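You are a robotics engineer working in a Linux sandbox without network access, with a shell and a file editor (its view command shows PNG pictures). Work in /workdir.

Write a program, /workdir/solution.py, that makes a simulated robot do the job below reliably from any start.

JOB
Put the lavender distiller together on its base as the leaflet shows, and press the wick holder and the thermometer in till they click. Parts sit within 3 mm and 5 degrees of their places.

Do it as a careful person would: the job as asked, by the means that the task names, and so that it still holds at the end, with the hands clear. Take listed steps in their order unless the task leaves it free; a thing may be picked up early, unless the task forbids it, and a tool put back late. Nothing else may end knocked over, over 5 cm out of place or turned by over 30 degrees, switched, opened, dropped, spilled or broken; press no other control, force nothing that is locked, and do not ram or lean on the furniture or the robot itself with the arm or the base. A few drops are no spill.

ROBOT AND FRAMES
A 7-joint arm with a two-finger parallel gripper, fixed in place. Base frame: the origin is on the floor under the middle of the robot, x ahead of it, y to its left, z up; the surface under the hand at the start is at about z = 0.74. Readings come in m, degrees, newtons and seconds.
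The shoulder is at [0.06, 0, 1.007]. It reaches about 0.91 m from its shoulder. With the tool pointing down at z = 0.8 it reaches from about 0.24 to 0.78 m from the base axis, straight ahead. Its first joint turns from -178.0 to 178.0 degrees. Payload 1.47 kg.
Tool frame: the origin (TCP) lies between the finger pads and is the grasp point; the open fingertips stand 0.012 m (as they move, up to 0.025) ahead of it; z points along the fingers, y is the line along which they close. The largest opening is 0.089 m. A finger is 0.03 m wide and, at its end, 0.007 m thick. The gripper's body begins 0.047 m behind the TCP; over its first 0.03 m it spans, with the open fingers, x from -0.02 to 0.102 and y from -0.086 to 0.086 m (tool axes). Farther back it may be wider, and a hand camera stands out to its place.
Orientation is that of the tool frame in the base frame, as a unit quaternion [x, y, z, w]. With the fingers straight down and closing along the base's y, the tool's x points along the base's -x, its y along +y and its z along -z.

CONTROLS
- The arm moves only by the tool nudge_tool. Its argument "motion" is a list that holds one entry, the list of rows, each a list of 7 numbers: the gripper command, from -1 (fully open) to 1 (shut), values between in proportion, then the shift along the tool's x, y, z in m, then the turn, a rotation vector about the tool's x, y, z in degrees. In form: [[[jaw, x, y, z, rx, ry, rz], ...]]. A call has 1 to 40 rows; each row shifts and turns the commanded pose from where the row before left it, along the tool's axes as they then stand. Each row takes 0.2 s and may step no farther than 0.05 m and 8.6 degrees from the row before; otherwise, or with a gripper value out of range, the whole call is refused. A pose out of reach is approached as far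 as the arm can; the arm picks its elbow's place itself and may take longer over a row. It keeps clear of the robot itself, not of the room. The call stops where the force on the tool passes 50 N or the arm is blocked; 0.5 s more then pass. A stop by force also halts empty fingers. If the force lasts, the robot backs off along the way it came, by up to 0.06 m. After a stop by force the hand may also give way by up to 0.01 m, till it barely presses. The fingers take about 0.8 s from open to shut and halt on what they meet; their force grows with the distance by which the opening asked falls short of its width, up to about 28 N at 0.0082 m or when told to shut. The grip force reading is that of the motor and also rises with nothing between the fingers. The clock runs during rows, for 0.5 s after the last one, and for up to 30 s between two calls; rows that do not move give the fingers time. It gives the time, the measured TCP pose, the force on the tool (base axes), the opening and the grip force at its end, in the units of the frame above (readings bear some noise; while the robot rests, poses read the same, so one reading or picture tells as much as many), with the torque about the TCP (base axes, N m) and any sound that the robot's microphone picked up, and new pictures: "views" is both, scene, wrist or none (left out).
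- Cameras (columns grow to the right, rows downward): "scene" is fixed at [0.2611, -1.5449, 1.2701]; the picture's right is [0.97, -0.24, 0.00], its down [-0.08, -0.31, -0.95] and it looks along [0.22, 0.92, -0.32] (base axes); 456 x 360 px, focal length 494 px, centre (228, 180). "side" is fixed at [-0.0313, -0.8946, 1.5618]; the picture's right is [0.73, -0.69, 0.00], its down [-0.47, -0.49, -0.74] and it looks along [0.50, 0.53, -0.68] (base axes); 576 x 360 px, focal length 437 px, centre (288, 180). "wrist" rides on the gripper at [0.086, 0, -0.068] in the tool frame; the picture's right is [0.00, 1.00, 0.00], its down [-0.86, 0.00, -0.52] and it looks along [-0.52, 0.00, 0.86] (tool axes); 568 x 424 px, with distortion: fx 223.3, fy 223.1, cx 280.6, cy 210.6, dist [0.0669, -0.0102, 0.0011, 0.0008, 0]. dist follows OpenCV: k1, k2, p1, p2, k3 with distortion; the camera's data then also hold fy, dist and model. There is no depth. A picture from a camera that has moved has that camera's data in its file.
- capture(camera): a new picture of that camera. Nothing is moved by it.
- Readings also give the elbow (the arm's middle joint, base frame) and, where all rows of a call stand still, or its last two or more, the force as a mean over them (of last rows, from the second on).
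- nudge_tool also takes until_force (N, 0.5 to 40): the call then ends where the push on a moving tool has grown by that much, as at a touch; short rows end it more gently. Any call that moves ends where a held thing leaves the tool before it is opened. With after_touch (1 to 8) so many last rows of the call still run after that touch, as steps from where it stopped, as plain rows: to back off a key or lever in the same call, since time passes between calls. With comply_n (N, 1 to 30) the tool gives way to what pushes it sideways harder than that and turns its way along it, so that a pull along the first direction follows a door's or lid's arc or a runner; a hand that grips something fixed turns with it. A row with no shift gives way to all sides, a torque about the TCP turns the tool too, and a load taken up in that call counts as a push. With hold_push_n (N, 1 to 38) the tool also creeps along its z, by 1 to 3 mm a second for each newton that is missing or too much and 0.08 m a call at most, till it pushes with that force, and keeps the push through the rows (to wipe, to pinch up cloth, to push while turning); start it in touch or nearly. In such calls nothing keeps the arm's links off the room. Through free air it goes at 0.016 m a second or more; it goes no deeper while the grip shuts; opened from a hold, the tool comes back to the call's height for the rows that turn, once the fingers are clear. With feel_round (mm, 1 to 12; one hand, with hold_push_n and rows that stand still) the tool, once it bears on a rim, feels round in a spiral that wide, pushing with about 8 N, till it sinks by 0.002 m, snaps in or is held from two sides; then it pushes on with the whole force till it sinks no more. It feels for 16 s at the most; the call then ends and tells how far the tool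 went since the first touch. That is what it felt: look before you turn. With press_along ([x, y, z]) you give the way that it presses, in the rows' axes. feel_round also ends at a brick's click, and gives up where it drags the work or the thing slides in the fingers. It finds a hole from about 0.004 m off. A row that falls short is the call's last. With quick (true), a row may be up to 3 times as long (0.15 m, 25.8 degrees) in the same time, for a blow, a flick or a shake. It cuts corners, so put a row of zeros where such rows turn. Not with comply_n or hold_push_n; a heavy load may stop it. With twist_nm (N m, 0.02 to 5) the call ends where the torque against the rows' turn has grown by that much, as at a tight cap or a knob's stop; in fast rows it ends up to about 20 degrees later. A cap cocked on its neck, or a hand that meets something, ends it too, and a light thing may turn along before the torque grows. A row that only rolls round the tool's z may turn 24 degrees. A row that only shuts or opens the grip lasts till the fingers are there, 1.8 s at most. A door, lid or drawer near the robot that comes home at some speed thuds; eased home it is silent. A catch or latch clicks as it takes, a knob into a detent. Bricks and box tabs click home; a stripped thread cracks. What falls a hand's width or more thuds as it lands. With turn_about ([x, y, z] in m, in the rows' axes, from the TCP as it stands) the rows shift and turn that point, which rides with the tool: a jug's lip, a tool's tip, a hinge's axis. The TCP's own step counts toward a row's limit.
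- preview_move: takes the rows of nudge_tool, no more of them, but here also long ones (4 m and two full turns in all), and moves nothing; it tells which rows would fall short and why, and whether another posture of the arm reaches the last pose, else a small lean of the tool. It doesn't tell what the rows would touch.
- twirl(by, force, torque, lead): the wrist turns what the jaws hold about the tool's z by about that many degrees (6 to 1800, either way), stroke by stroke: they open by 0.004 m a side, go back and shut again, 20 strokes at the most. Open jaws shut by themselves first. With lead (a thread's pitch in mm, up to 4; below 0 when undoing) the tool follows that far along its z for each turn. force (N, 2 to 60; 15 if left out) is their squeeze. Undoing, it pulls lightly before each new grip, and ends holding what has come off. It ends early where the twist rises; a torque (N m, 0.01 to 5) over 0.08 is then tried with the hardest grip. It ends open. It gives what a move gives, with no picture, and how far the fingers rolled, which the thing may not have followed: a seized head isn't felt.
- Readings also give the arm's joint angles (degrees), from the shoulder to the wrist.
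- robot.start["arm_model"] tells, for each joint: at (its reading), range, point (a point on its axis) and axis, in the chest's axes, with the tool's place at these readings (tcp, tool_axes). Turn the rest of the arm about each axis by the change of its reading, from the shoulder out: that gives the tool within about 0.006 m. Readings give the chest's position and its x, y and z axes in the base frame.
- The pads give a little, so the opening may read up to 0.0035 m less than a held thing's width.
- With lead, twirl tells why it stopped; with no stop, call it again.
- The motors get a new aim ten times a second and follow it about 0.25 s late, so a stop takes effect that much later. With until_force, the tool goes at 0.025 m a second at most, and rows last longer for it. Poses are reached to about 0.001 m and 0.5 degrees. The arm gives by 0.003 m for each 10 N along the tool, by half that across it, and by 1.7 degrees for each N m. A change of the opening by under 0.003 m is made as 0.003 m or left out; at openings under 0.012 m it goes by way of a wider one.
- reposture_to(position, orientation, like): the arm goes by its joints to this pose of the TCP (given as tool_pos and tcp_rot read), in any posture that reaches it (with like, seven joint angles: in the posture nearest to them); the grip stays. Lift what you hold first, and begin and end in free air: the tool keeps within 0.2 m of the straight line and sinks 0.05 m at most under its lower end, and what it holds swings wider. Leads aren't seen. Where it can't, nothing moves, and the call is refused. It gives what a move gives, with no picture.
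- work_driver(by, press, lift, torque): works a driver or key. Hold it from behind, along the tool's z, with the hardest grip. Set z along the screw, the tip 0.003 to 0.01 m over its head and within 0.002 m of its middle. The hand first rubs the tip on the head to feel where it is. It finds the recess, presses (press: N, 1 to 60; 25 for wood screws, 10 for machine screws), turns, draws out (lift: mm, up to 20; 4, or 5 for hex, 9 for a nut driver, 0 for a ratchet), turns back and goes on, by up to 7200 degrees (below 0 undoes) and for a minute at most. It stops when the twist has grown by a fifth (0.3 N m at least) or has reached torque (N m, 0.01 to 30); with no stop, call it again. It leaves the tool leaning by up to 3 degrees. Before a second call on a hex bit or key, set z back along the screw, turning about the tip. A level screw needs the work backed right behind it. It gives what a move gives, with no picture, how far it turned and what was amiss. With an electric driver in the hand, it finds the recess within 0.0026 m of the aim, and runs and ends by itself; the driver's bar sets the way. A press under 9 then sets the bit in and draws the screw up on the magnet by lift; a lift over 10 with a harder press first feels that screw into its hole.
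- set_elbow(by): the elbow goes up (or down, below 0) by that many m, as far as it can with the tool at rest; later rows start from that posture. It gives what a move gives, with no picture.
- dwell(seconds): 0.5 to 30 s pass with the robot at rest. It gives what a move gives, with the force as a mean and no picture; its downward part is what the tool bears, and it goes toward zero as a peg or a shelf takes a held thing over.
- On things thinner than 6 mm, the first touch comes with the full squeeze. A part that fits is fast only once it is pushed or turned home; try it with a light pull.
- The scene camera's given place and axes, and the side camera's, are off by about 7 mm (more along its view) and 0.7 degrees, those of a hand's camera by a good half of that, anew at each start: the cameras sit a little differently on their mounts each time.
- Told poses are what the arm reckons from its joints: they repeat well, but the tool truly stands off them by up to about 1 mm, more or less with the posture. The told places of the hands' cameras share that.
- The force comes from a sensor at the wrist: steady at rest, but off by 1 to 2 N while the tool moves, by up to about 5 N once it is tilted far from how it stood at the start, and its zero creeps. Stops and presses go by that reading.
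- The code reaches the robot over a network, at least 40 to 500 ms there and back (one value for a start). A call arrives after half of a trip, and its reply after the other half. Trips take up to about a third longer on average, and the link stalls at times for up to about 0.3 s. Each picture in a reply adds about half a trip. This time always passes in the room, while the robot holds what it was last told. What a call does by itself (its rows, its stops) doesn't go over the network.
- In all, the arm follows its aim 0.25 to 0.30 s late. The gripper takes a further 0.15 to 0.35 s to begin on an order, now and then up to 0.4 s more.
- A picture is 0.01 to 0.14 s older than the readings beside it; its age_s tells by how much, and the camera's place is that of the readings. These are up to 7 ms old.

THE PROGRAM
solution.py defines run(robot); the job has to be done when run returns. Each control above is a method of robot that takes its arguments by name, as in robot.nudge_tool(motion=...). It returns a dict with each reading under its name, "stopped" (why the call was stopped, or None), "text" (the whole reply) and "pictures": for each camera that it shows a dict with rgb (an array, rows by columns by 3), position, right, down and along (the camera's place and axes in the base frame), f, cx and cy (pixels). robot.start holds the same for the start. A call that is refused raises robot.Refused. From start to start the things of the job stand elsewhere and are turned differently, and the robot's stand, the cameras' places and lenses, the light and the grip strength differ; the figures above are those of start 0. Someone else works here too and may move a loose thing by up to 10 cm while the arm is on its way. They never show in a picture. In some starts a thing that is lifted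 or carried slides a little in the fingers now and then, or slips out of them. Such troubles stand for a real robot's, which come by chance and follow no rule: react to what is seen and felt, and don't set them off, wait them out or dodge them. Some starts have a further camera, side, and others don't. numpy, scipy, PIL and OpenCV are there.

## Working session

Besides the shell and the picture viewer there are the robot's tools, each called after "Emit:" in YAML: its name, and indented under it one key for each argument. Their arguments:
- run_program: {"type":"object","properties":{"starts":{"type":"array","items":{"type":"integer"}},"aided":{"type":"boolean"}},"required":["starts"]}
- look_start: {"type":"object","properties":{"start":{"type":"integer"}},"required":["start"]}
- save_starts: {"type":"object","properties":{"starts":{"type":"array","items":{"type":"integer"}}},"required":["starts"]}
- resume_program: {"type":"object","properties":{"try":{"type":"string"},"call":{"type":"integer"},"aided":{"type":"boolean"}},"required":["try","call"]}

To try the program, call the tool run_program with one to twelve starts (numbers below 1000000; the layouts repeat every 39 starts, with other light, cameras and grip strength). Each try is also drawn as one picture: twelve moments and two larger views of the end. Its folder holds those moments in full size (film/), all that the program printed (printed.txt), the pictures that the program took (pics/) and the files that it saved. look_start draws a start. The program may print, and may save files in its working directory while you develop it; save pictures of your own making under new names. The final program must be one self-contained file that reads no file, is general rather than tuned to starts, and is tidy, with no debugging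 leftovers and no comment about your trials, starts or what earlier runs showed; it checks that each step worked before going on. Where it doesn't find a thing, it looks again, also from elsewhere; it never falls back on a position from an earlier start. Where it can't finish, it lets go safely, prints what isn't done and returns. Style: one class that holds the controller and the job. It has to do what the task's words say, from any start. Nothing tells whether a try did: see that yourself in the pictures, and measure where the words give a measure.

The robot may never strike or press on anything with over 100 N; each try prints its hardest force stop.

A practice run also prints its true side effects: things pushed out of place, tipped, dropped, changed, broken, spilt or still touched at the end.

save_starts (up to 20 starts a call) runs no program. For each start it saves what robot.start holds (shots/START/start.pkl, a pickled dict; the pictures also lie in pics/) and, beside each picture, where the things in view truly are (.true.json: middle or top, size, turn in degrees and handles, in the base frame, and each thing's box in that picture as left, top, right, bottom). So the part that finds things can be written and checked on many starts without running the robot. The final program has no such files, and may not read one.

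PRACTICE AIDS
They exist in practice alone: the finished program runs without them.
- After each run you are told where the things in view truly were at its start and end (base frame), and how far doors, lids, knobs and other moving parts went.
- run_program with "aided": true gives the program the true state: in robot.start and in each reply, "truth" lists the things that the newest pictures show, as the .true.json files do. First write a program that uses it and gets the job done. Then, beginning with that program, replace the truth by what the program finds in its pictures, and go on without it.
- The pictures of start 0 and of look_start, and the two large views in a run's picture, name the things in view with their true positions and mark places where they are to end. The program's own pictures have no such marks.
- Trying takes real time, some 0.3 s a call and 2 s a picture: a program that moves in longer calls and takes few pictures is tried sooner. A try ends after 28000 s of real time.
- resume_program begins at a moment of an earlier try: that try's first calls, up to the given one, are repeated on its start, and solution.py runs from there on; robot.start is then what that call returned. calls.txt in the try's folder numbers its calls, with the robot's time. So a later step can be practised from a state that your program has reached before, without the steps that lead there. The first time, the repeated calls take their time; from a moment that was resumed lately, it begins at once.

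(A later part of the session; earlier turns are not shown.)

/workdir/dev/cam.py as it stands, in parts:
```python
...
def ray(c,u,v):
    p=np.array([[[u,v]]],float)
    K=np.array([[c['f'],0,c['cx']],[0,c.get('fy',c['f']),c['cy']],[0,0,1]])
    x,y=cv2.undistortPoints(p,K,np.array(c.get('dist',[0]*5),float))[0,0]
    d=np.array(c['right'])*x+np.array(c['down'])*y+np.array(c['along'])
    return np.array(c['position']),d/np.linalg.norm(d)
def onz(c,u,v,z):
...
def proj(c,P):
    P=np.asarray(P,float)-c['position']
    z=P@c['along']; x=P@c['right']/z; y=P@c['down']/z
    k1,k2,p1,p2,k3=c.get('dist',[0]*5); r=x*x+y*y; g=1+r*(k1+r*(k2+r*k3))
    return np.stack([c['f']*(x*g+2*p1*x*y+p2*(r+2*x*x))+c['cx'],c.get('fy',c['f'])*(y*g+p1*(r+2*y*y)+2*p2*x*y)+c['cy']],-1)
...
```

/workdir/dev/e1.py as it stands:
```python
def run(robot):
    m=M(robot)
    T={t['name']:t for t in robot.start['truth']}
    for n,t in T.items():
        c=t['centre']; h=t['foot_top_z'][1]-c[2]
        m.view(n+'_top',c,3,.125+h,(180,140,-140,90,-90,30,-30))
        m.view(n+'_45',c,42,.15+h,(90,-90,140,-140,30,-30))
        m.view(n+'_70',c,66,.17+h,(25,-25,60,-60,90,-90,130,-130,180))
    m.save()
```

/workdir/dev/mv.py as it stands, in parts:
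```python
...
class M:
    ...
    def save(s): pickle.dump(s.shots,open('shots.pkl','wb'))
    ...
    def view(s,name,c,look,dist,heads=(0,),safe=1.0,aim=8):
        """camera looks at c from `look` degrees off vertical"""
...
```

View /workdir/pics/c0.png

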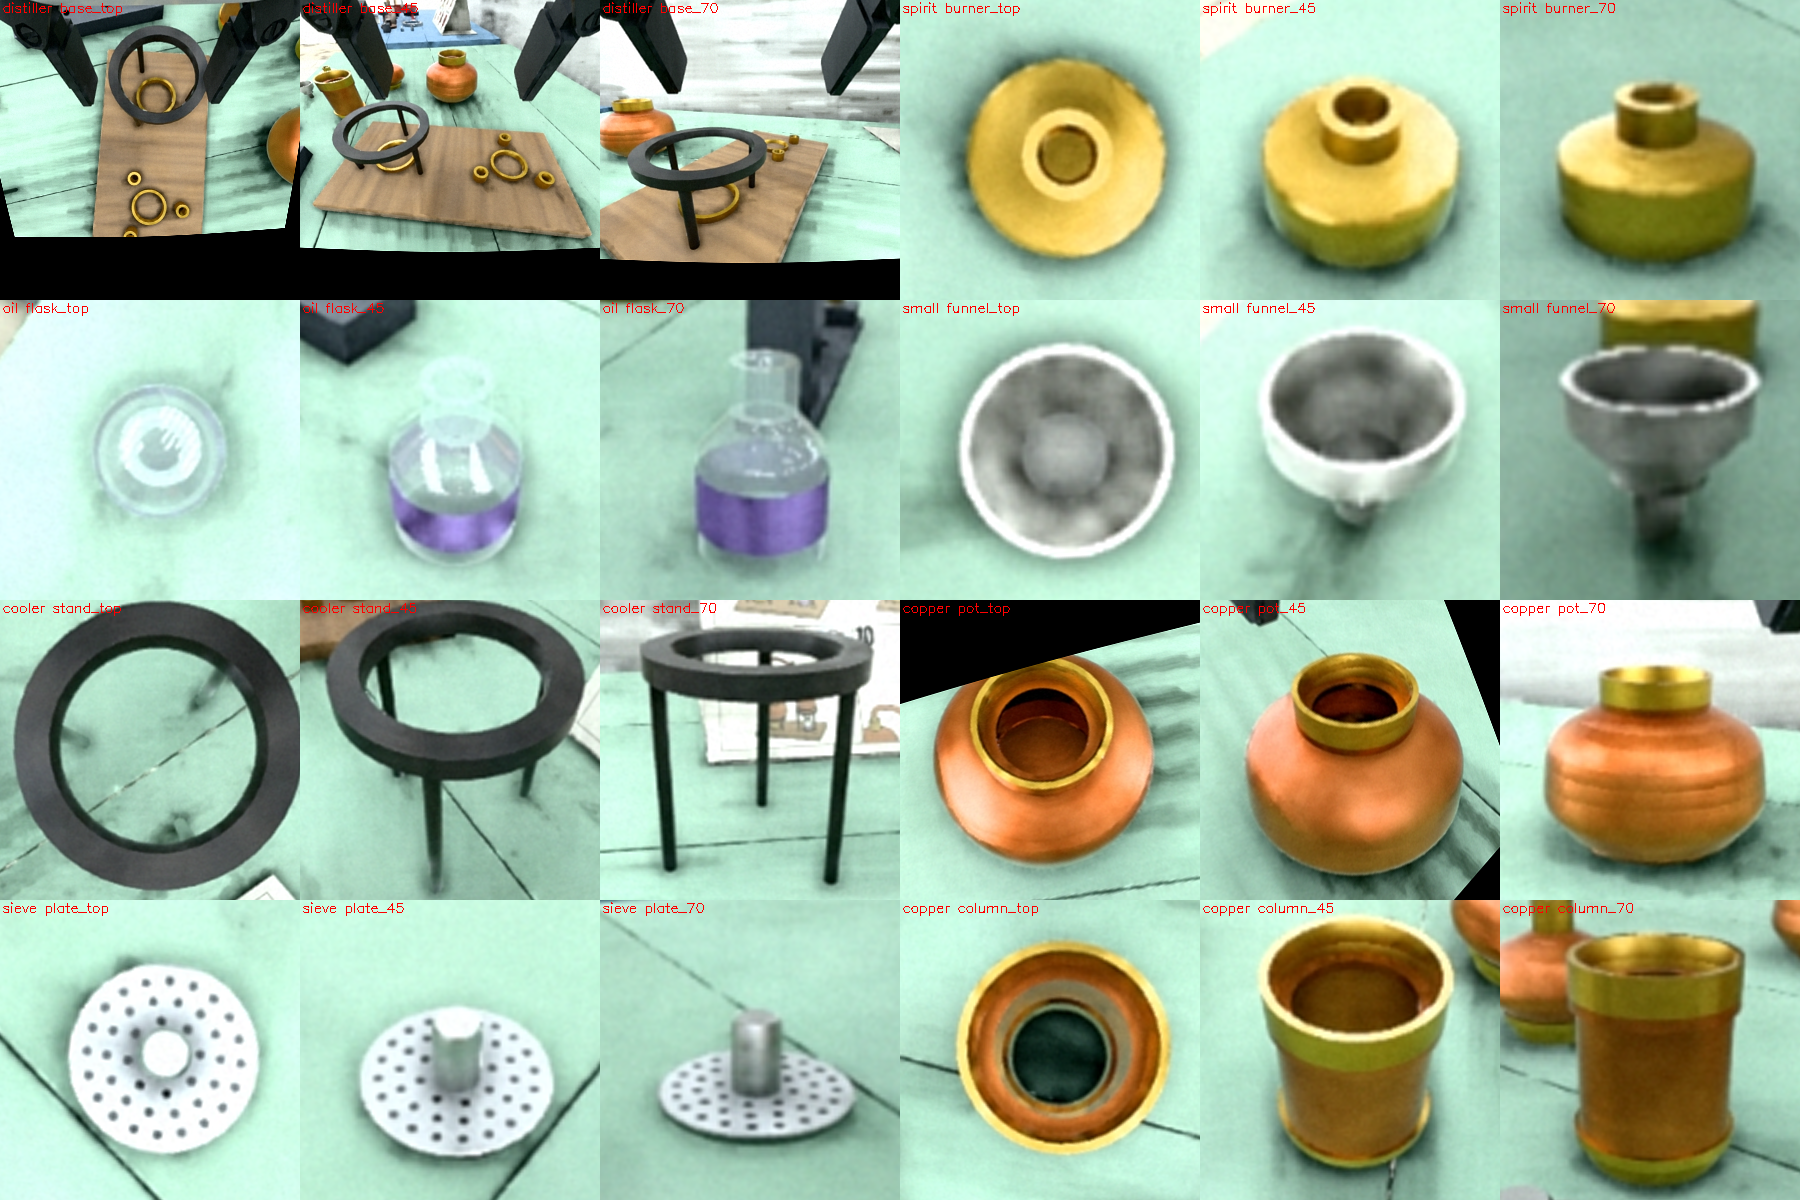

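View /workdir/pics/c1.png

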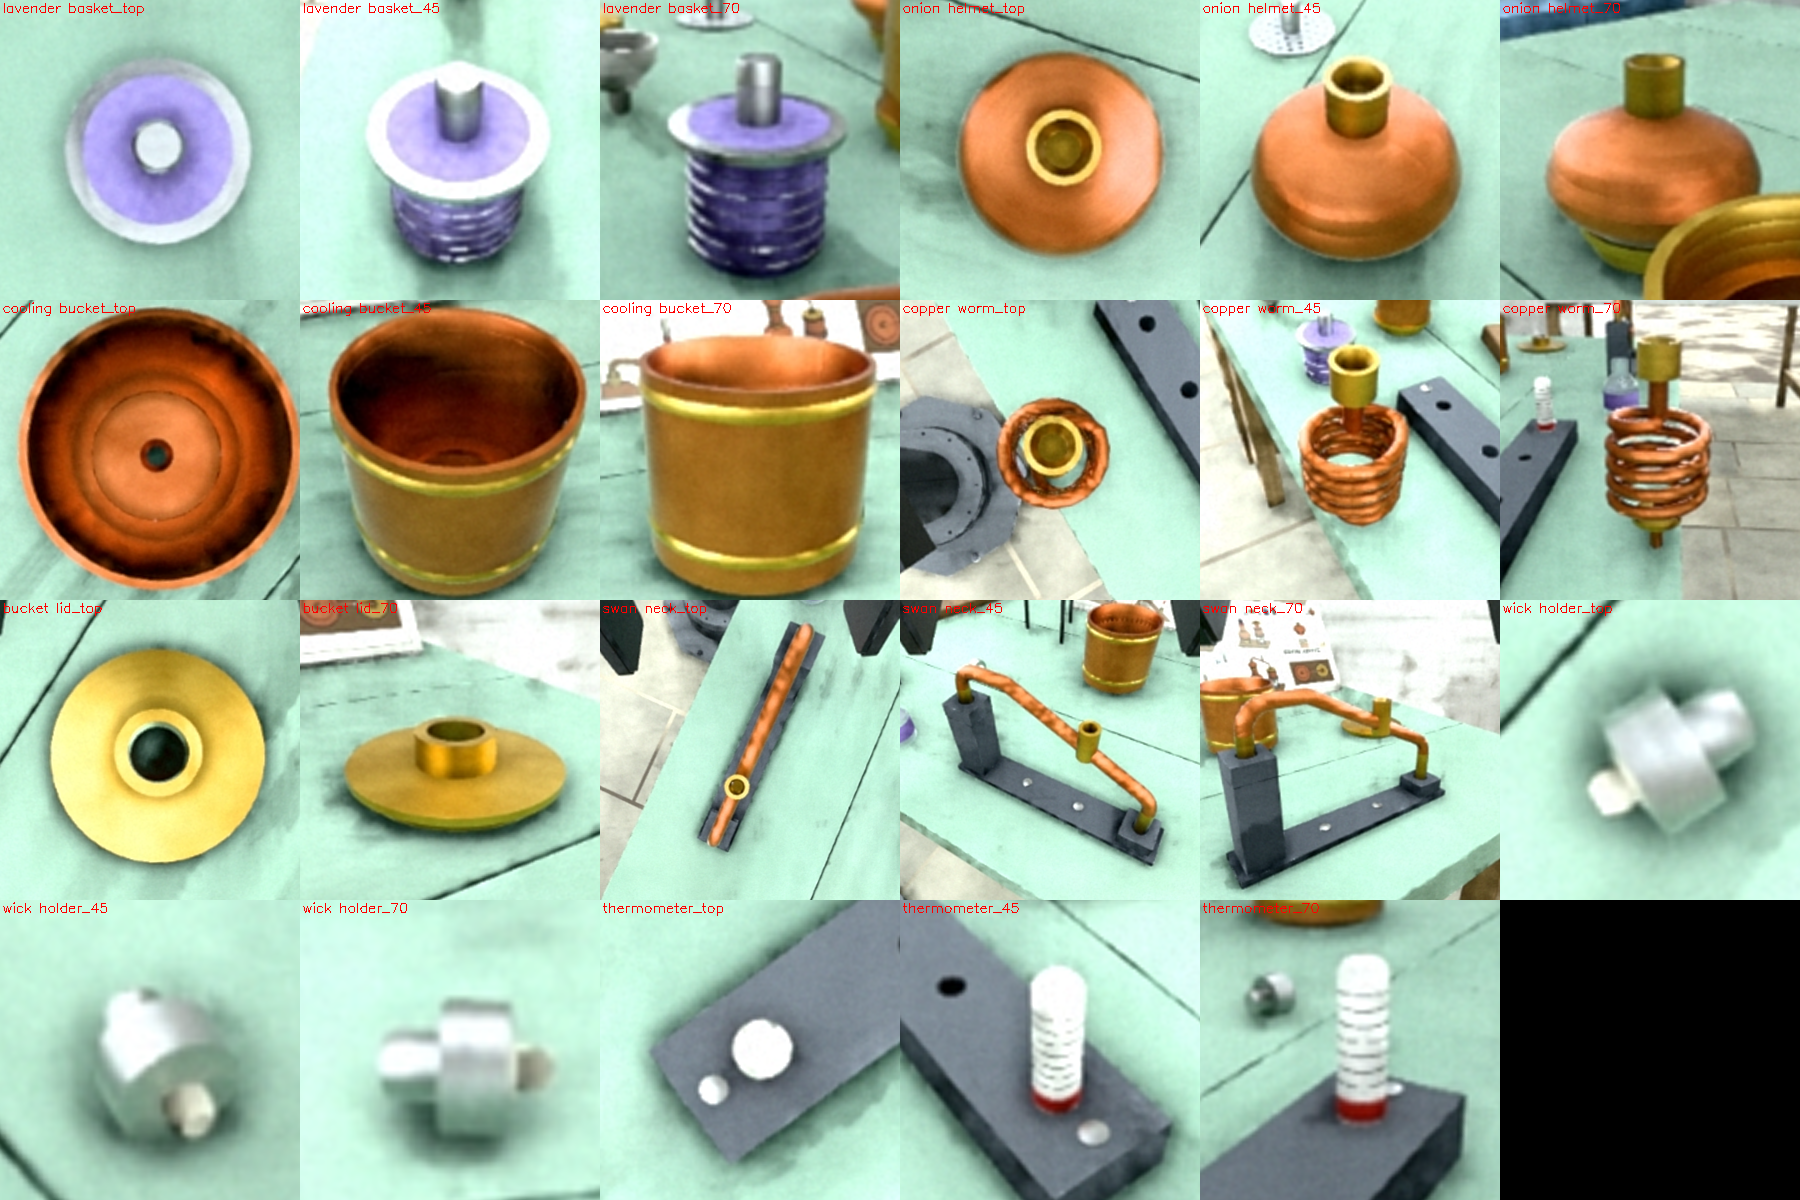

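```bash
cd /workdir
cd dev; cat > geo.py <<'E'
import numpy as np, cv2
from scipy.spatial.transform import Rotation as Rot
from types import SimpleNamespace as NS
def unit(v): return v/np.linalg.norm(v,axis=-1,keepdims=True)
def frame(axis):
    z=unit(np.array(axis,float)); x=unit(np.cross([0,1,0],z)) if abs(z[1])<.9 else unit(np.cross(z,[0,0,1]))
    return np.column_stack([x,np.cross(z,x),z])
def parse(text):
    pts=[];mats=[];m=None
    for w in text.split():
        if w[0].isalpha(): m=w
        else: pts.append([float(x) for x in w.split(',')]); mats.append(m)
    return np.array(pts)/1000,mats[1:]
def lathe(text,at=(0,0,0),axis=(0,0,1)):
    p,m=parse(text); return NS(p=p,m=m,o=np.array(at)/1000,F=frame(axis))
def hits(L,C,D):
    """ray parameter of first hit per ray (C origin, D directions, model frame)"""
    c=(C-L.o)@L.F; d=D@L.F
    r0,z0=L.p[:-1].T; dr,dz=np.diff(L.p,axis=0).T
    dz=np.where(np.abs(dz)<2e-5,2e-5,dz)
    k=dr/dz; a0=r0+k*(c[2]-z0); a1=k*d[:,2:]
    A=(d[:,:2]**2).sum(1)[:,None]-a1**2; B=(d[:,:2]@c[:2])[:,None]-a0*a1; Cc=c[:2]@c[:2]-a0**2
    with np.errstate(all='ignore'):
        q=np.sqrt(B*B-A*Cc); best=np.full(A.shape,np.inf)
        for t in ((-B-q)/A,(-B+q)/A):
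            s=(c[2]+t*d[:,2:]-z0)/dz
            best=np.where((s>=0)&(s<=1)&(t>0)&(t<best),t,best)
    return best.min(1)
def edges(L,C,step=.0015):
    """P, tangent, outward, vertex index, share of next vertex, radial"""
    c=(C-L.o)@L.F; rho=np.hypot(*c[:2]); f0=np.arctan2(c[1],c[0])
    n=unit(np.diff(L.p,axis=0)[:,::-1]*[1,-1]); out=[]
    for i,(r,z) in enumerate(L.p):
        if r<1e-4: continue
        a,b=max(i-1,0),min(i,len(n)-1)
        f=np.linspace(0,2*np.pi,int(2*np.pi*r/step),endpoint=False)
        fa,fb=[n[j,0]*(rho*np.cos(f-f0)-r)+n[j,1]*(c[2]-z) for j in (a,b)]
        keep=(fa*fb<0)|((n[a]@n[b]<.8 or L.m[a]!=L.m[b] or a==b)&((fa>0)|(fb>0)))
        f=f[keep]; e=np.c_[np.cos(f),np.sin(f),0*f]; nn=unit(n[a]+n[b])
        out.append((e*r+[0,0,z],np.c_[-e[:,1],e[:,0],0*f],e*nn[0]+[0,0,nn[1]],np.full(len(f),i),0*f,e))
    for i,(nr,nz) in enumerate(n):
        if abs(nr)<1e-3 or nr<0: continue
        r,z=L.p[i]; cs=(r-nz/nr*(c[2]-z))/max(rho,1e-9)
        if abs(cs)>=1: continue
        dl=L.p[i+1]-L.p[i]; N=max(1,int(np.linalg.norm(dl)/step)); t=(np.arange(N)+.5)/N
        for f in (f0+np.arccos(cs),f0-np.arccos(cs)):
            e=np.tile([np.cos(f),np.sin(f),0],(N,1)); q=L.p[i]+t[:,None]*dl
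            out.append((e*q[:,:1]+q[:,1:]*[0,0,1],unit(e*dl[0]+[0,0,dl[1]]),e*nr+[0,0,nz],np.full(N,i),t,e))
    P,T,N,I,S,E=[np.concatenate(x) for x in zip(*out)]
    return P@L.F.T+L.o,T@L.F.T,N@L.F.T,I,S,E@L.F.T
def pix(c,X):
    x=X[...,0]/X[...,2]; y=X[...,1]/X[...,2]
    k1,k2,p1,p2,k3=c['dist']; r=x*x+y*y; g=1+r*(k1+r*(k2+r*k3))
    return np.stack([c['f']*(x*g+2*p1*x*y+p2*(r+2*x*x))+c['cx'],c['fy']*(y*g+p1*(r+2*y*y)+2*p2*x*y)+c['cy']],-1)
def campose(c,he):
    R=np.column_stack([c['right'],c['down'],c['along']]); R=Rot.from_matrix(R).as_matrix()
    return np.array(c['position'])+R@he[:3], R@Rot.from_rotvec(he[3:6]).as_matrix()
def corrected(c,he):
    C,R=campose(c,he); return dict(c,position=C,right=R[:,0],down=R[:,1],along=R[:,2])
def feat(rgb):
    return cv2.GaussianBlur(np.sqrt(rgb.astype('f4')+4),(0,0),.6)
def match(F,uv,nrm,reach):
    s=np.arange(-reach-1,reach+1.01,.5); g=0
    tang=nrm[:,::-1]*[1,-1]
    for o in (-1,0,1):
        m=(uv[:,None]+s[None,:,None]*nrm[:,None]+o*tang[:,None]).astype('f4')
        g=g+cv2.remap(F,m[...,0],m[...,1],cv2.INTER_CUBIC,borderMode=cv2.BORDER_REPLICATE)/3
    G=np.linalg.norm(g[:,2:]-g[:,:-2],axis=2); s=s[1:-1]
    pk=(G[:,1:-1]>=G[:,:-2])&(G[:,1:-1]>G[:,2:])
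    sc=np.where(pk,np.minimum(G[:,1:-1],3)*np.exp(-.5*(s[1:-1]/(reach*.6))**2),0)
    j=sc.argmax(1)+1; i=np.arange(len(j)); a,b,c=G[i,j-1],G[i,j],G[i,j+1]
    d=s[j]+.5*np.clip(.5*(a-c)/np.minimum(a-2*b+c,-1e-6),-1,1)
    return d,np.where(sc.max(1)>0,np.clip((b-.3)/1.2,0,1),0)
E
cat > ba.py <<'E'
from geo import *; import pickle, cam
def bundle(S,models,poses,he,shape=(),reaches=(8,8,6,5,4,3,3,2,2,2),free_he=True,shape_from=4,viewsig=.0004):
    """S: shots with .parts list; poses[name]=[t,R]; shape: names whose profile is free"""
    idx={};n=6
    for k in poses: idx[k]=n;n+=6
    sidx={}
    for k in shape:
        for j,L in enumerate(models[k]): sidx[k,j]=n; n+=2*len(L.p)
    p0={(k,j):models[k][j].p.copy() for k,j in sidx}
    for s in S: s.setdefault('dv',np.zeros(3)); s['vi']=n; n+=3; s.setdefault('F',feat(s['pic']['rgb']))
    for it,reach in enumerate(reaches):
        H=np.zeros((n,n));g=np.zeros(n);res=[]
        for s in S:
            c=s['pic']; C,Rc=campose(c,he); C=C+s['dv']
            for k in s['parts']:
                t,R=poses[k]; Cm=(C-t)@R
                for j,L in enumerate(models[k]):
                    P,T,N,I,Sh,E=edges(L,Cm)
                    D=P+N*.0003-Cm; vis=np.min([hits(M,Cm,D) for M in models[k]],0)>.999
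                    W=P@R.T+t; X=(W-C)@Rc; uv=pix(c,X)
                    vis&=(X[:,2]>.02)&(uv[:,0]>6)&(uv[:,0]<561)&(uv[:,1]>6)&(uv[:,1]<390)&~((uv[:,1]>245)&(np.abs(uv[:,0]-276)>80))
                    if vis.sum()<3: continue
                    W,X,uv,T,I,Sh,E=W[vis],X[vis],uv[vis],T[vis],I[vis],Sh[vis],E[vis]
                    tg=unit(pix(c,X+1e-5*T@R.T@Rc)-uv); nr=tg[:,::-1]*[1,-1]
                    d,w=match(s['F'],uv,nr,reach)
                    Jx=np.stack([((pix(c,X+1e-5*e)-uv)*nr).sum(1)/1e-5 for e in np.eye(3)],1); Jw=Jx@Rc.T
                    J=np.zeros((len(d),n)); J[:,:3]=-Jx; J[:,3:6]=-np.cross(X,Jx)
                    J[:,idx[k]:idx[k]+3]=Jw; J[:,idx[k]+3:idx[k]+6]=np.cross(W-t,Jw); J[:,s['vi']:s['vi']+3]=-Jw
                    if (k,j) in sidx and it>=shape_from:
                        jr=(Jw*(E@R.T)).sum(1); jz=Jw@(R@L.F[:,2]); ii=np.arange(len(d)); b=sidx[k,j]
                        I2=np.minimum(I+1,len(L.p)-1)
                        J[ii,b+2*I]+=jr*(1-Sh);J[ii,b+2*I+1]+=jz*(1-Sh);J[ii,b+2*I2]+=jr*Sh;J[ii,b+2*I2+1]+=jz*Sh
                    w=w/(1+(d/(reach*.3))**2)
                    H+=J.T@(J*w[:,None]); g+=J.T@(w*d); res.append(d[w>.1])
        pr=np.zeros(n); pr[:3]=1/.005**2; pr[3:6]=1/.01**2
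        g[:6]-=pr[:6]*he
        if not free_he: pr[:6]=1e16
        for k in poses:
            pr[idx[k]:idx[k]+6]=[1e3,1e3,1e14,1e10,1e10,1e1]
        for s in S:
            v=viewsig/3 if it>=3 else 1e-6
            pr[s['vi']:s['vi']+3]=1/v**2; g[s['vi']:s['vi']+3]-=s['dv']/v**2
        for (k,j),b in sidx.items():
            L=models[k][j]; m=2*len(L.p); pr[b:b+m]=1/.001**2; g[b:b+m]-=(L.p-p0[k,j]).ravel()/.001**2
            for i in range(len(L.p)-1):
                for a in (0,1):
                    if abs(p0[k,j][i,a]-p0[k,j][i+1,a])<1e-9:
                        u,v=b+2*i+a,b+2*i+2+a; H[u,u]+=1e11;H[v,v]+=1e11;H[u,v]-=1e11;H[v,u]-=1e11
        x=np.linalg.solve(H+np.diag(pr),g); he+=x[:6]
        for k in poses:
            poses[k][0]=poses[k][0]+x[idx[k]:idx[k]+3]; poses[k][1]=Rot.from_rotvec(x[idx[k]+3:idx[k]+6]).as_matrix()@poses[k][1]
        for s in S: s['dv']=s['dv']+x[s['vi']:s['vi']+3]
        for (k,j),b in sidx.items():
            L=models[k][j]; L.p=L.p+x[b:b+2*len(L.p)].reshape(-1,2)*(L.p[:,:1]>1e-4)
        res=np.concatenate(res)
    print('res',len(res),np.median(np.abs(res)).round(3),'he',(he[:3]*1e3).round(2),np.degrees(he[3:6]).round(2))
def section(c,t,w,z0,z1,ppm=8,grid=True):
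    d=t-c['position']; r=unit(np.cross(d,[0,0,1]))
    xs=np.arange(-w*ppm,w*ppm)/ppm; zs=np.arange(z1*ppm,z0*ppm,-1)/ppm
    m=cam.proj(c,t+(xs[None,:,None]*r+zs[:,None,None]*np.array([0,0,1]))/1000).astype('f4')
    im=cv2.remap(np.ascontiguousarray(c['rgb'][...,::-1]),m[...,0],m[...,1],cv2.INTER_CUBIC)
    if grid:
        for x in range(-(w//5)*5,w,5):
            for z in range(-(-z0//5)*5,z1,5):
                cv2.circle(im,(int((x+w)*ppm),int((z1-z)*ppm)),2 if x%10==0 and z%10==0 else 1,(255,0,0) if x else (0,0,255),-1)
        for z in range(0,z1,10): cv2.putText(im,str(z),(1,int((z1-z)*ppm)+4),0,.4,(0,0,255))
    return im
def tile(ims,W=1800):
    rows=[[]]
    for im in ims:
        if sum(i.shape[1] for i in rows[-1])+im.shape[1]>W and rows[-1]: rows.append([])
        rows[-1].append(im)
    W=max(sum(i.shape[1] for i in r) for r in rows); out=[]
    for r in rows:
        h=max(i.shape[0] for i in r); a=np.hstack([np.pad(i,((0,h-i.shape[0]),(0,0),(0,0))) for i in r]); out.append(np.pad(a,((0,0),(0,W-a.shape[1]),(0,0))))
    return np.vstack(out)
def load(path):
    S=pickle.load(open(path,'rb')); poses={}
    for s in S:
        n=s['name'].rsplit('_',1)[0]; s['part']=n
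        t=[t for t in s['truth'] if t['name']==n][0]
        poses[n]=[np.array(t['centre'][:2]+[t['foot_top_z'][0]]),Rot.from_euler('z',t['yaw'],degrees=True).as_matrix()]
    return S,poses
E
cat > m1.py <<'E'
from ba import *
S,poses=load('../runs/006_start0/shots.pkl')
models={'small funnel':[lathe('s 4,0 4,10 17,26 17,31 15,31 15,26')],'cooler stand':[lathe('d 35,94 48,94 48,102 35,102 35,94')],
'sieve plate':[lathe('s 24,0 24,2 6,2 6,21 0,21')],'spirit burner':[lathe('b 22,0 22,16 9,20 9,29 6,29 6,20')],
'bucket lid':[lathe('b 43,5 43,8 16,10 16,22 11,22 11,10')],'lavender basket':[lathe('p 18,0 18,36 23.5,36 23.5,38 6,38 6,56 0,56')]}
for s in S: s['parts']=[s['part']] if s['part'] in models else []
he=np.zeros(6); P={k:poses[k] for k in models}
bundle(S,models,P,he,shape=models,reaches=(9,9,8,6,5,4,4,3,3,3,2,2,2),shape_from=5)
for k in models: print(k,P[k][0].round(4),(models[k][0].p*1e3).round(1).tolist())
np.save('he6.npy',he)
dims={'spirit burner':(28,34),'oil flask':(24,62),'small funnel':(22,38),'sieve plate':(28,26),'copper column':(34,80),'lavender basket':(28,62),'onion helmet':(42,76),'copper worm':(32,120),'bucket lid':(46,28),'thermometer':(12,56)}
ims=[]
for s in S:
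    if s['name'].endswith('70') and s['part'] in dims:
        w,h=dims[s['part']]; ims.append(section(corrected(s['pic'],he),poses[s['part']][0],w,-8,h,7))
ims.sort(key=lambda i:-i.shape[0])
cv2.imwrite('../pics/sec.png',tile(ims))
E
python3 m1.py
```

```text
res 4422 0.233 he [1.69 1.7  0.98] [-0.    0.44 -0.54]
small funnel [0.3261 0.1433 0.74  ] [[4.3, 0.6], [4.3, 9.2], [17.1, 23.3], [17.1, 31.2], [15.4, 31.2], [15.4, 26.6]]
cooler stand [ 0.6231 -0.3611  0.74  ] [[35.0, 91.9], [47.6, 91.9], [47.6, 101.5], [35.9, 101.5], [35.9, 90.7]]
sieve plate [0.4225 0.2723 0.74  ] [[23.8, 1.4], [23.8, 2.2], [5.2, 2.2], [5.2, 20.7], [0.0, 21.0]]
spirit burner [0.3357 0.2486 0.74  ] [[21.5, 0.7], [21.5, 16.1], [9.0, 20.2], [9.0, 28.8], [5.8, 28.8], [5.8, 19.4]]
bucket lid [ 0.5053 -0.6635  0.74  ] [[42.9, 5.2], [42.9, 8.3], [16.0, 8.5], [16.0, 21.4], [10.8, 21.4], [10.8, 9.6]]
lavender basket [0.3324 0.0232 0.74  ] [[18.6, 1.1], [18.6, 37.8], [23.7, 37.8], [23.7, 38.0], [5.2, 38.0], [5.2, 55.5], [0.0, 56.0]]
```

View /workdir/pics/sec.png

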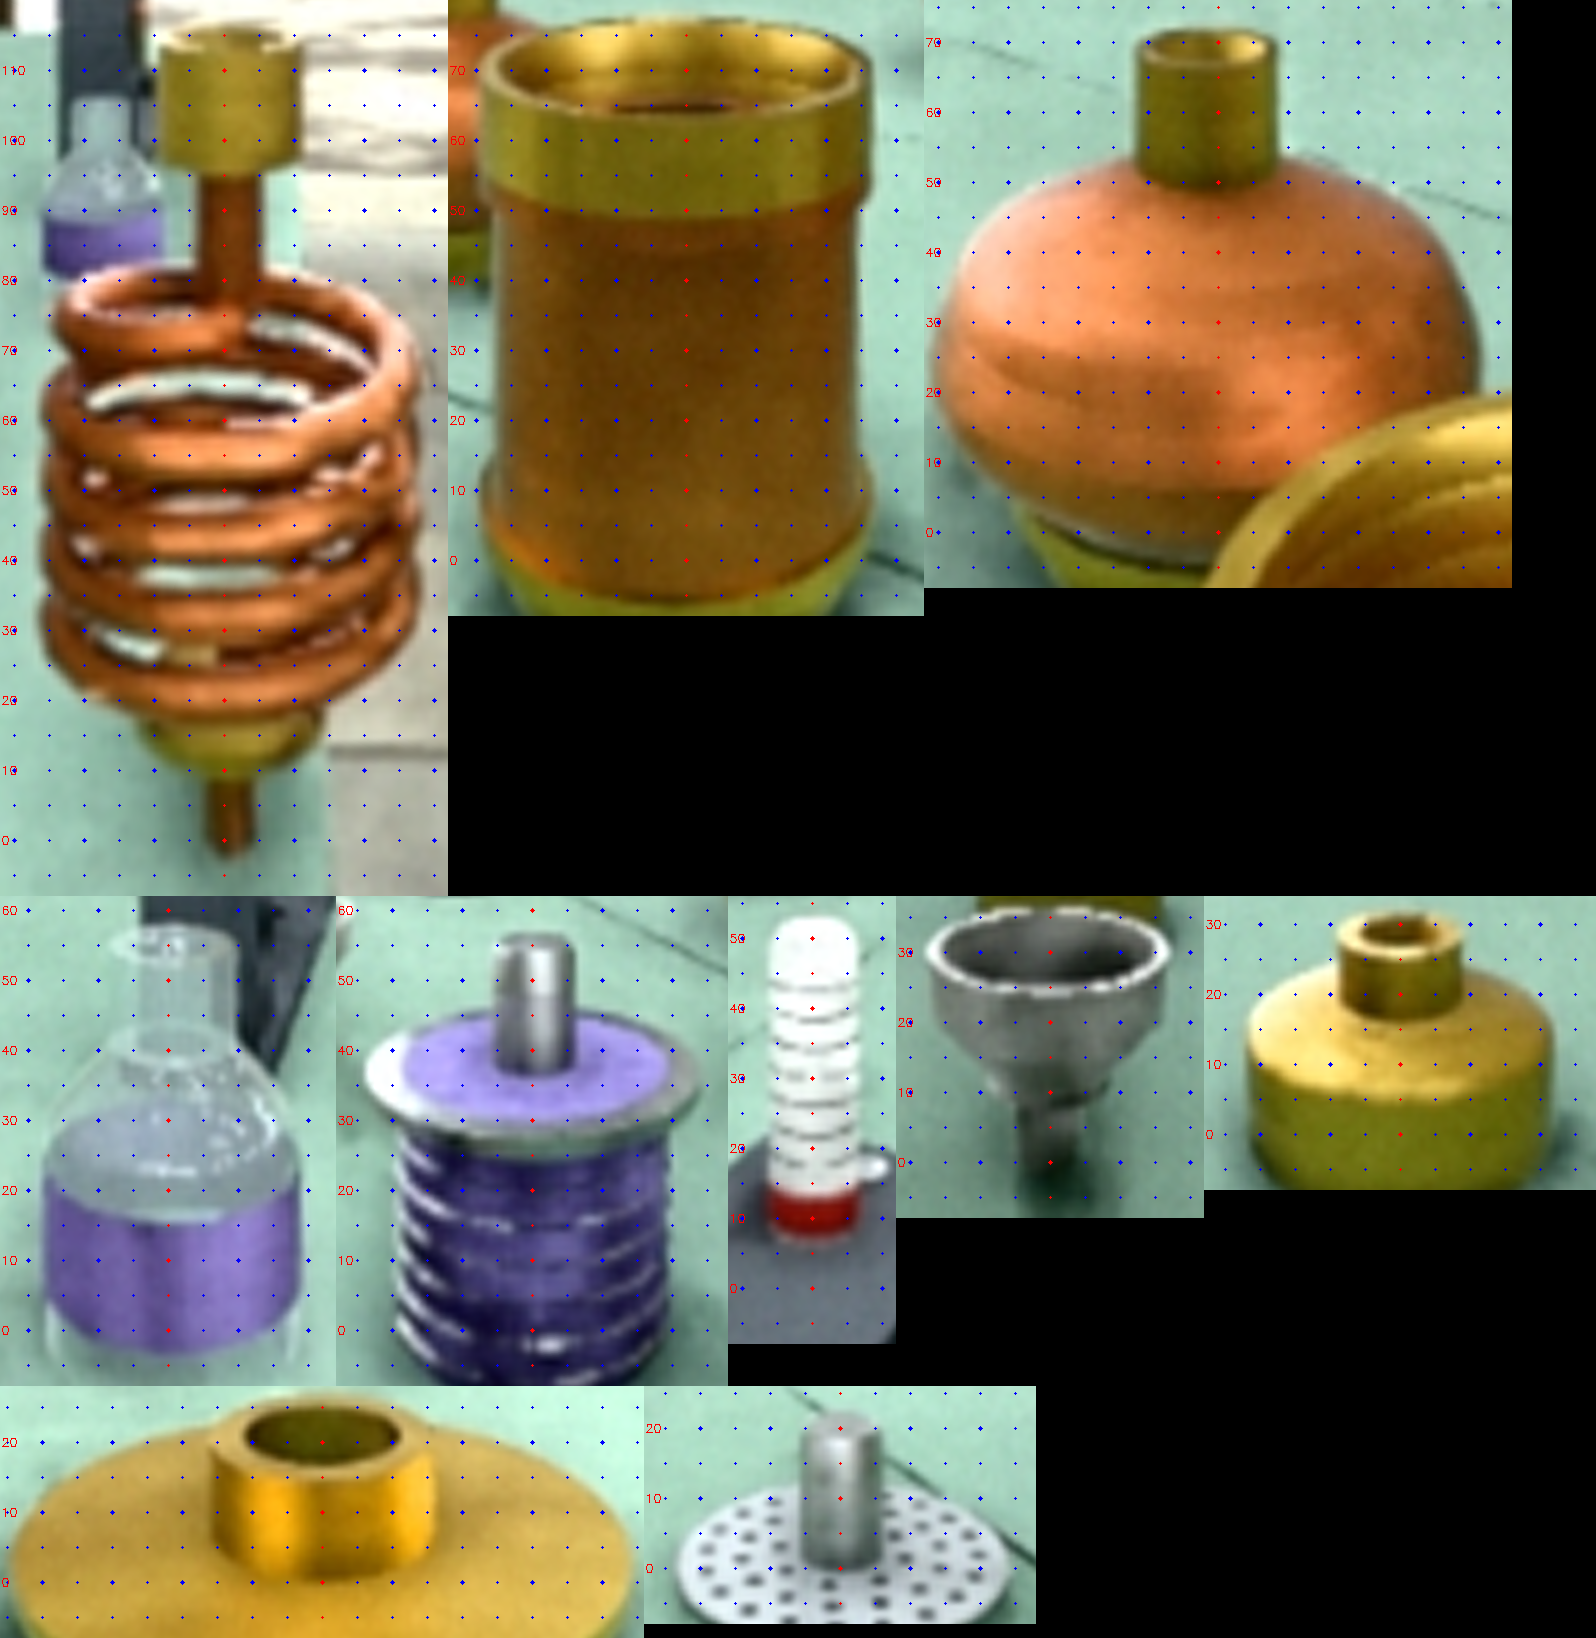

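```bash
cd /workdir; cat > dev/e1.py <<'E'
def run(robot):
    m=M(robot)
    T={t['name']:t for t in robot.start['truth']}
    def V(n,c,look,d,heads,tag,aim=8):
        m.view(n+'_'+tag,c,look,d,heads,aim=aim)
    b=T['distiller base']; y=np.radians(b['yaw']); u=np.array([np.cos(y),np.sin(y),0]); c=np.array(b['centre'])
    V('distiller base',c,3,.26,(180,),'top')
    V('distiller base',c,35,.26,(90,),'a'); V('distiller base',c,35,.26,(-90,),'b')
    for k,o in (('c',.08),('p',-.07)):
        cc=c+u*o; cc[2]=.76
        V('distiller base',cc,3,.16 if o>0 else .2,(180,140),k+'top')
        V('distiller base',cc,45,.16 if o>0 else .2,(90,),k+'45')
        V('distiller base',cc,65,.2,(-90,-60),k+'65')
    s=T['swan neck']; c=np.array(s['centre'])
    V('swan neck',c,70,.2,(55,45,65),'side'); V('swan neck',c,45,.2,(55,45),'s45');V('swan neck',c,45,.2,(-125,-135),'s45b'); V('swan neck',c,3,.2,(-125,180),'top')
    c=np.array(T['thermometer']['centre'])+[0,.09,-.02]
    V('thermometer',c,3,.2,(180,),'racktop'); V('thermometer',c,45,.2,(30,-30),'rack45')
    for n,heads in (('copper pot',(-90,-70,-110)),('onion helmet',(-80,-60)),('copper column',(-20,20)),('cooling bucket',(-50,-70)),('bucket lid',(-30,-10)),('copper worm',(90,100)),('small funnel',(-70,-50,-90)),('wick holder',(20,40)),('spirit burner',(-90,-110))):
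        t=[t for t in m.last['truth'] if t['name']==n] or [T[n]]
        c=np.array(t[0]['centre']); c[2]=.765
        V(n,c,80,.2,heads,'low',aim=-8)
    m.save()
E
cat dev/kin.py dev/mv.py dev/e1.py > solution.py
```

```text
(no output)
```

Emit:
run_program:
  starts: [39]
  aided: true

```text
start 39: the program ran to its end; ended at 169 s after 98 calls; force stops 0; side effects: none; picture: runs/007_start39/film.png
truly, at the start (base frame, m): distiller base middle [0.602, -0.109, 0.776], turned -17.0 degrees; spirit burner middle [0.337, 0.248, 0.754], turned -68.0 degrees; oil flask middle [0.331, -0.34, 0.768], turned -69.0 degrees; small funnel middle [0.327, 0.143, 0.755], turned -128.0 degrees; cooler stand middle [0.624, -0.362, 0.791], turned 16.0 degrees; copper pot middle [0.644, 0.1, 0.782], turned -69.0 degrees; sieve plate middle [0.424, 0.272, 0.75], turned -175.0 degrees; copper column middle [0.433, 0.061, 0.776], turned -59.0 degrees; lavender basket middle [0.333, 0.022, 0.768], turned 11.0 degrees; onion helmet middle [0.501, 0.168, 0.775], turned 94.0 degrees; cooling bucket middle [0.546, -0.495, 0.779], turned 172.0 degrees; copper worm middle [0.285, -0.116, 0.797], turned 123.0 degrees; bucket lid middle [0.505, -0.664, 0.751], turned -134.0 degrees; swan neck middle [0.345, -0.515, 0.8], turned -90.0 degrees; wick holder middle [0.471, -0.332, 0.749], turned 73.0 degrees; thermometer middle [0.38, -0.24, 0.776], turned -90.0 degrees
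truly, at the end (base frame, m): distiller base middle [0.602, -0.109, 0.776], turned -17.0 degrees; spirit burner middle [0.337, 0.248, 0.754], turned -68.0 degrees; oil flask middle [0.331, -0.34, 0.768], turned -69.0 degrees; small funnel middle [0.327, 0.143, 0.755], turned -128.0 degrees; cooler stand middle [0.633, -0.337, 0.791], turned 14.0 degrees; copper pot middle [0.644, 0.1, 0.782], turned -69.0 degrees; sieve plate middle [0.424, 0.272, 0.75], turned -175.0 degrees; copper column middle [0.433, 0.061, 0.776], turned -59.0 degrees; lavender basket middle [0.333, 0.018, 0.768], turned 11.0 degrees; onion helmet middle [0.501, 0.168, 0.775], turned 94.0 degrees; cooling bucket middle [0.546, -0.495, 0.779], turned 172.0 degrees; copper worm middle [0.285, -0.116, 0.797], turned 123.0 degrees; bucket lid middle [0.465, -0.713, 0.751], turned -133.0 degrees; swan neck middle [0.345, -0.515, 0.8], turned -90.0 degrees; wick holder middle [0.471, -0.332, 0.749], turned 73.0 degrees; thermometer middle [0.38, -0.24, 0.776], turned -90.0 degrees
773 0.8048] err 0.0006 0.21 None [0.2, 0.0, 0.0] 0.0888 [39.5, -22.9, -23.2, 174.8, -115.8, 28.4, -44.6]
go [0.3471 0.0774 1.    ] err 0.0009 0.38 None [0.3, -0.1, -0.3] 0.0888 [46.7, -68.8, -12.4, 169.6, -50.5, 59.1, -110.4]
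repost [-28.9  20.8   0.   94.4 -46.5  56.1 -89.5] [-27.7, 20.6, -1.4, 94.7, -46.1, 55.8, -89.3] 124.6 [-0.0001  0.0012  0.0004] None
go [ 0.5544 -0.408   0.8048] err 0.0198 2.99 None [-2.2, 0.2, 24.1] 0.0888 [-26.8, 35.4, -5.8, 100.2, -56.5, 37.9, -70.4]
go [ 0.5598 -0.4093  1.    ] err 0.0209 3.18 None [-0.1, 0.1, -0.2] 0.0888 [-26.3, 23.3, -2.6, 93.8, -46.2, 54.9, -88.2]
repost [ -47.8   29.4    0.    85.1  -40.7   38.6 -115.3] [-47.0, 29.6, -1.0, 84.9, -39.9, 38.6, -115.8] 131.3 [-0.0002 -0.0006 -0.0011] None
go [ 0.4992 -0.5768  0.8048] err 0.0020 0.21 None [0.0, 0.2, 0.1] 0.0888 [-41.3, 46.5, -11.7, 88.5, -53.7, 20.2, -93.6]
go [ 0.4999 -0.577   1.    ] err 0.0013 0.20 None [-0.3, 0.3, -0.8] 0.0888 [-46.7, 29.5, -1.5, 85.1, -39.6, 38.2, -115.8]
repost [-72.4 -20.4   0.  135.5  27.7  95.8  39.9] [-72.8, -20.4, 0.4, 135.6, 27.9, 95.8, 40.0] 140.1 [ 0.0006 -0.0001  0.    ] None
go [ 0.2449 -0.1937  0.8048] err 0.0015 0.35 None [0.0, 0.3, -0.3] 0.0888 [-69.2, 2.0, 0.3, 148.9, 33.1, 63.7, 23.9]
go [ 0.2439 -0.1927  1.    ] err 0.0016 0.43 None [0.4, 0.2, 0.0] 0.0888 [-72.1, -20.7, -0.2, 135.6, 27.6, 95.8, 40.0]
repost [ 74.9 -28.5   0.  143.5 -35.9  87.1 -54.2] [72.4, -28.4, 2.0, 143.4, -35.3, 86.6, -55.0] 148.1 [ 0.0008 -0.      0.0002] None
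go [0.2618 0.2013 0.8048] err 0.0008 0.16 None [0.1, 0.4, -0.3] 0.0888 [67.5, -3.0, 2.4, 155.6, -47.4, 55.9, -30.9]
go [0.2611 0.2016 1.    ] err 0.0007 0.44 None [0.1, 0.3, -0.4] 0.0888 [71.5, -29.2, 2.8, 144.0, -35.0, 85.8, -55.4]
it found no way there; nothing moved
go [0.2615 0.2011 1.    ] err 0.0002 0.15 None [-0.1, 0.1, -0.3] 0.0888 [71.4, -28.9, 2.9, 143.9, -35.0, 85.9, -55.3]
repost [-58.2 -14.9   0.  136.9  50.7  46.8  88.3] [-56.3, -15.0, -1.7, 137.0, 50.3, 46.6, 88.4] 157.9 [0.0002 0.0007 0.0007] None
go [ 0.3836 -0.3336  0.8048] err 0.0012 0.22 None [0.1, -0.2, -0.3] 0.0888 [-51.8, 11.2, -2.9, 139.5, 85.2, 33.5, 48.2]
go [ 0.3832 -0.3342  1.    ] err 0.0010 0.27 None [0.3, 0.0, -0.1] 0.0888 [-56.6, -15.0, -1.4, 137.1, 50.0, 46.3, 89.2]
repost [ 75.7  -2.8   0.  119.2 -33.   89.5 -48.1] [64.2, -3.0, 11.1, 119.4, -32.7, 89.1, -48.3] 166.3 [ 0.0002 -0.0006  0.    ] None
go [0.2787 0.3131 0.8048] err 0.0004 0.32 None [0.2, 0.3, -0.6] 0.0888 [62.6, 16.7, 11.0, 129.4, -41.3, 66.3, -30.0]
```

```bash
cd /workdir/dev; cat > m2.py <<'E'
from ba import *
S,poses=load('../runs/007_start39/shots.pkl')
print([s['name'] for s in S])
def ortho(c,t,R,x0,x1,y0,y1,ppm,ax=(0,1),off=(0,0,0)):
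    xs=np.arange(x0*ppm,x1*ppm)/ppm; ys=np.arange(y1*ppm,y0*ppm,-1)/ppm
    m=cam.proj(c,t+(R@np.array(off)+xs[None,:,None]*R[:,ax[0]]+ys[:,None,None]*R[:,ax[1]])/1000).astype('f4')
    im=cv2.remap(np.ascontiguousarray(c['rgb'][...,::-1]),m[...,0],m[...,1],cv2.INTER_CUBIC)
    for x in range(-(-x0//10)*10,x1,10):
        for y in range(-(-y0//10)*10,y1,10):
            cv2.circle(im,(int((x-x0)*ppm),int((y1-y)*ppm)),2 if x%50==0 and y%50==0 else 1,(255,0,0) if x and y else (0,0,255),-1)
    return im
if __name__=='__main__':
  D={s['name']:s for s in S}
  ims=[]
  t,R=poses['distiller base']
  ims.append(ortho(D['distiller base_top']['pic'],t,R,-155,155,-85,85,3,off=(0,0,12)))
  ims.append(ortho(D['distiller base_a']['pic'],t,R,-155,135,-85,85,3,off=(0,0,12)))
  t,R=poses['swan neck']
  ims.append(ortho(D['swan neck_side']['pic'],t,R,-110,110,-20,120,4,ax=(0,2)))
  t,R=poses['thermometer']
  ims.append(ortho(D['thermometer_racktop']['pic'],t,R,-190,30,-30,30,4,off=(0,0,10)))
  t,R=poses['swan neck']
  ims.append(ortho(D['swan neck_s45']['pic'],t,R,-110,110,-30,30,4,off=(0,0,0)))
  cv2.imwrite('../pics/sec.png',tile(ims))
  ims=[]
  for s in S:
    if s['name'].endswith('low'):
        tt=[t for t in s['truth'] if t['name']==s['part']][0]
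        ims.append(section(s['pic'],poses[s['part']][0],int(tt['size'][0]*500+6),-12,min(int(tt['size'][2]*1000+8),92),5))
  ims.sort(key=lambda i:-i.shape[0])
  cv2.imwrite('../pics/sec2.png',tile(ims))
E
python3 m2.py
```

```text
['distiller base_top', 'distiller base_a', 'distiller base_b', 'distiller base_ctop', 'distiller base_c45', 'distiller base_c65', 'distiller base_ptop', 'distiller base_p45', 'distiller base_p65', 'swan neck_side', 'swan neck_s45', 'swan neck_s45b', 'swan neck_top', 'thermometer_racktop', 'thermometer_rack45', 'copper pot_low', 'onion helmet_low', 'copper column_low', 'cooling bucket_low', 'bucket lid_low', 'copper worm_low', 'small funnel_low', 'wick holder_low', 'spirit burner_low']
```

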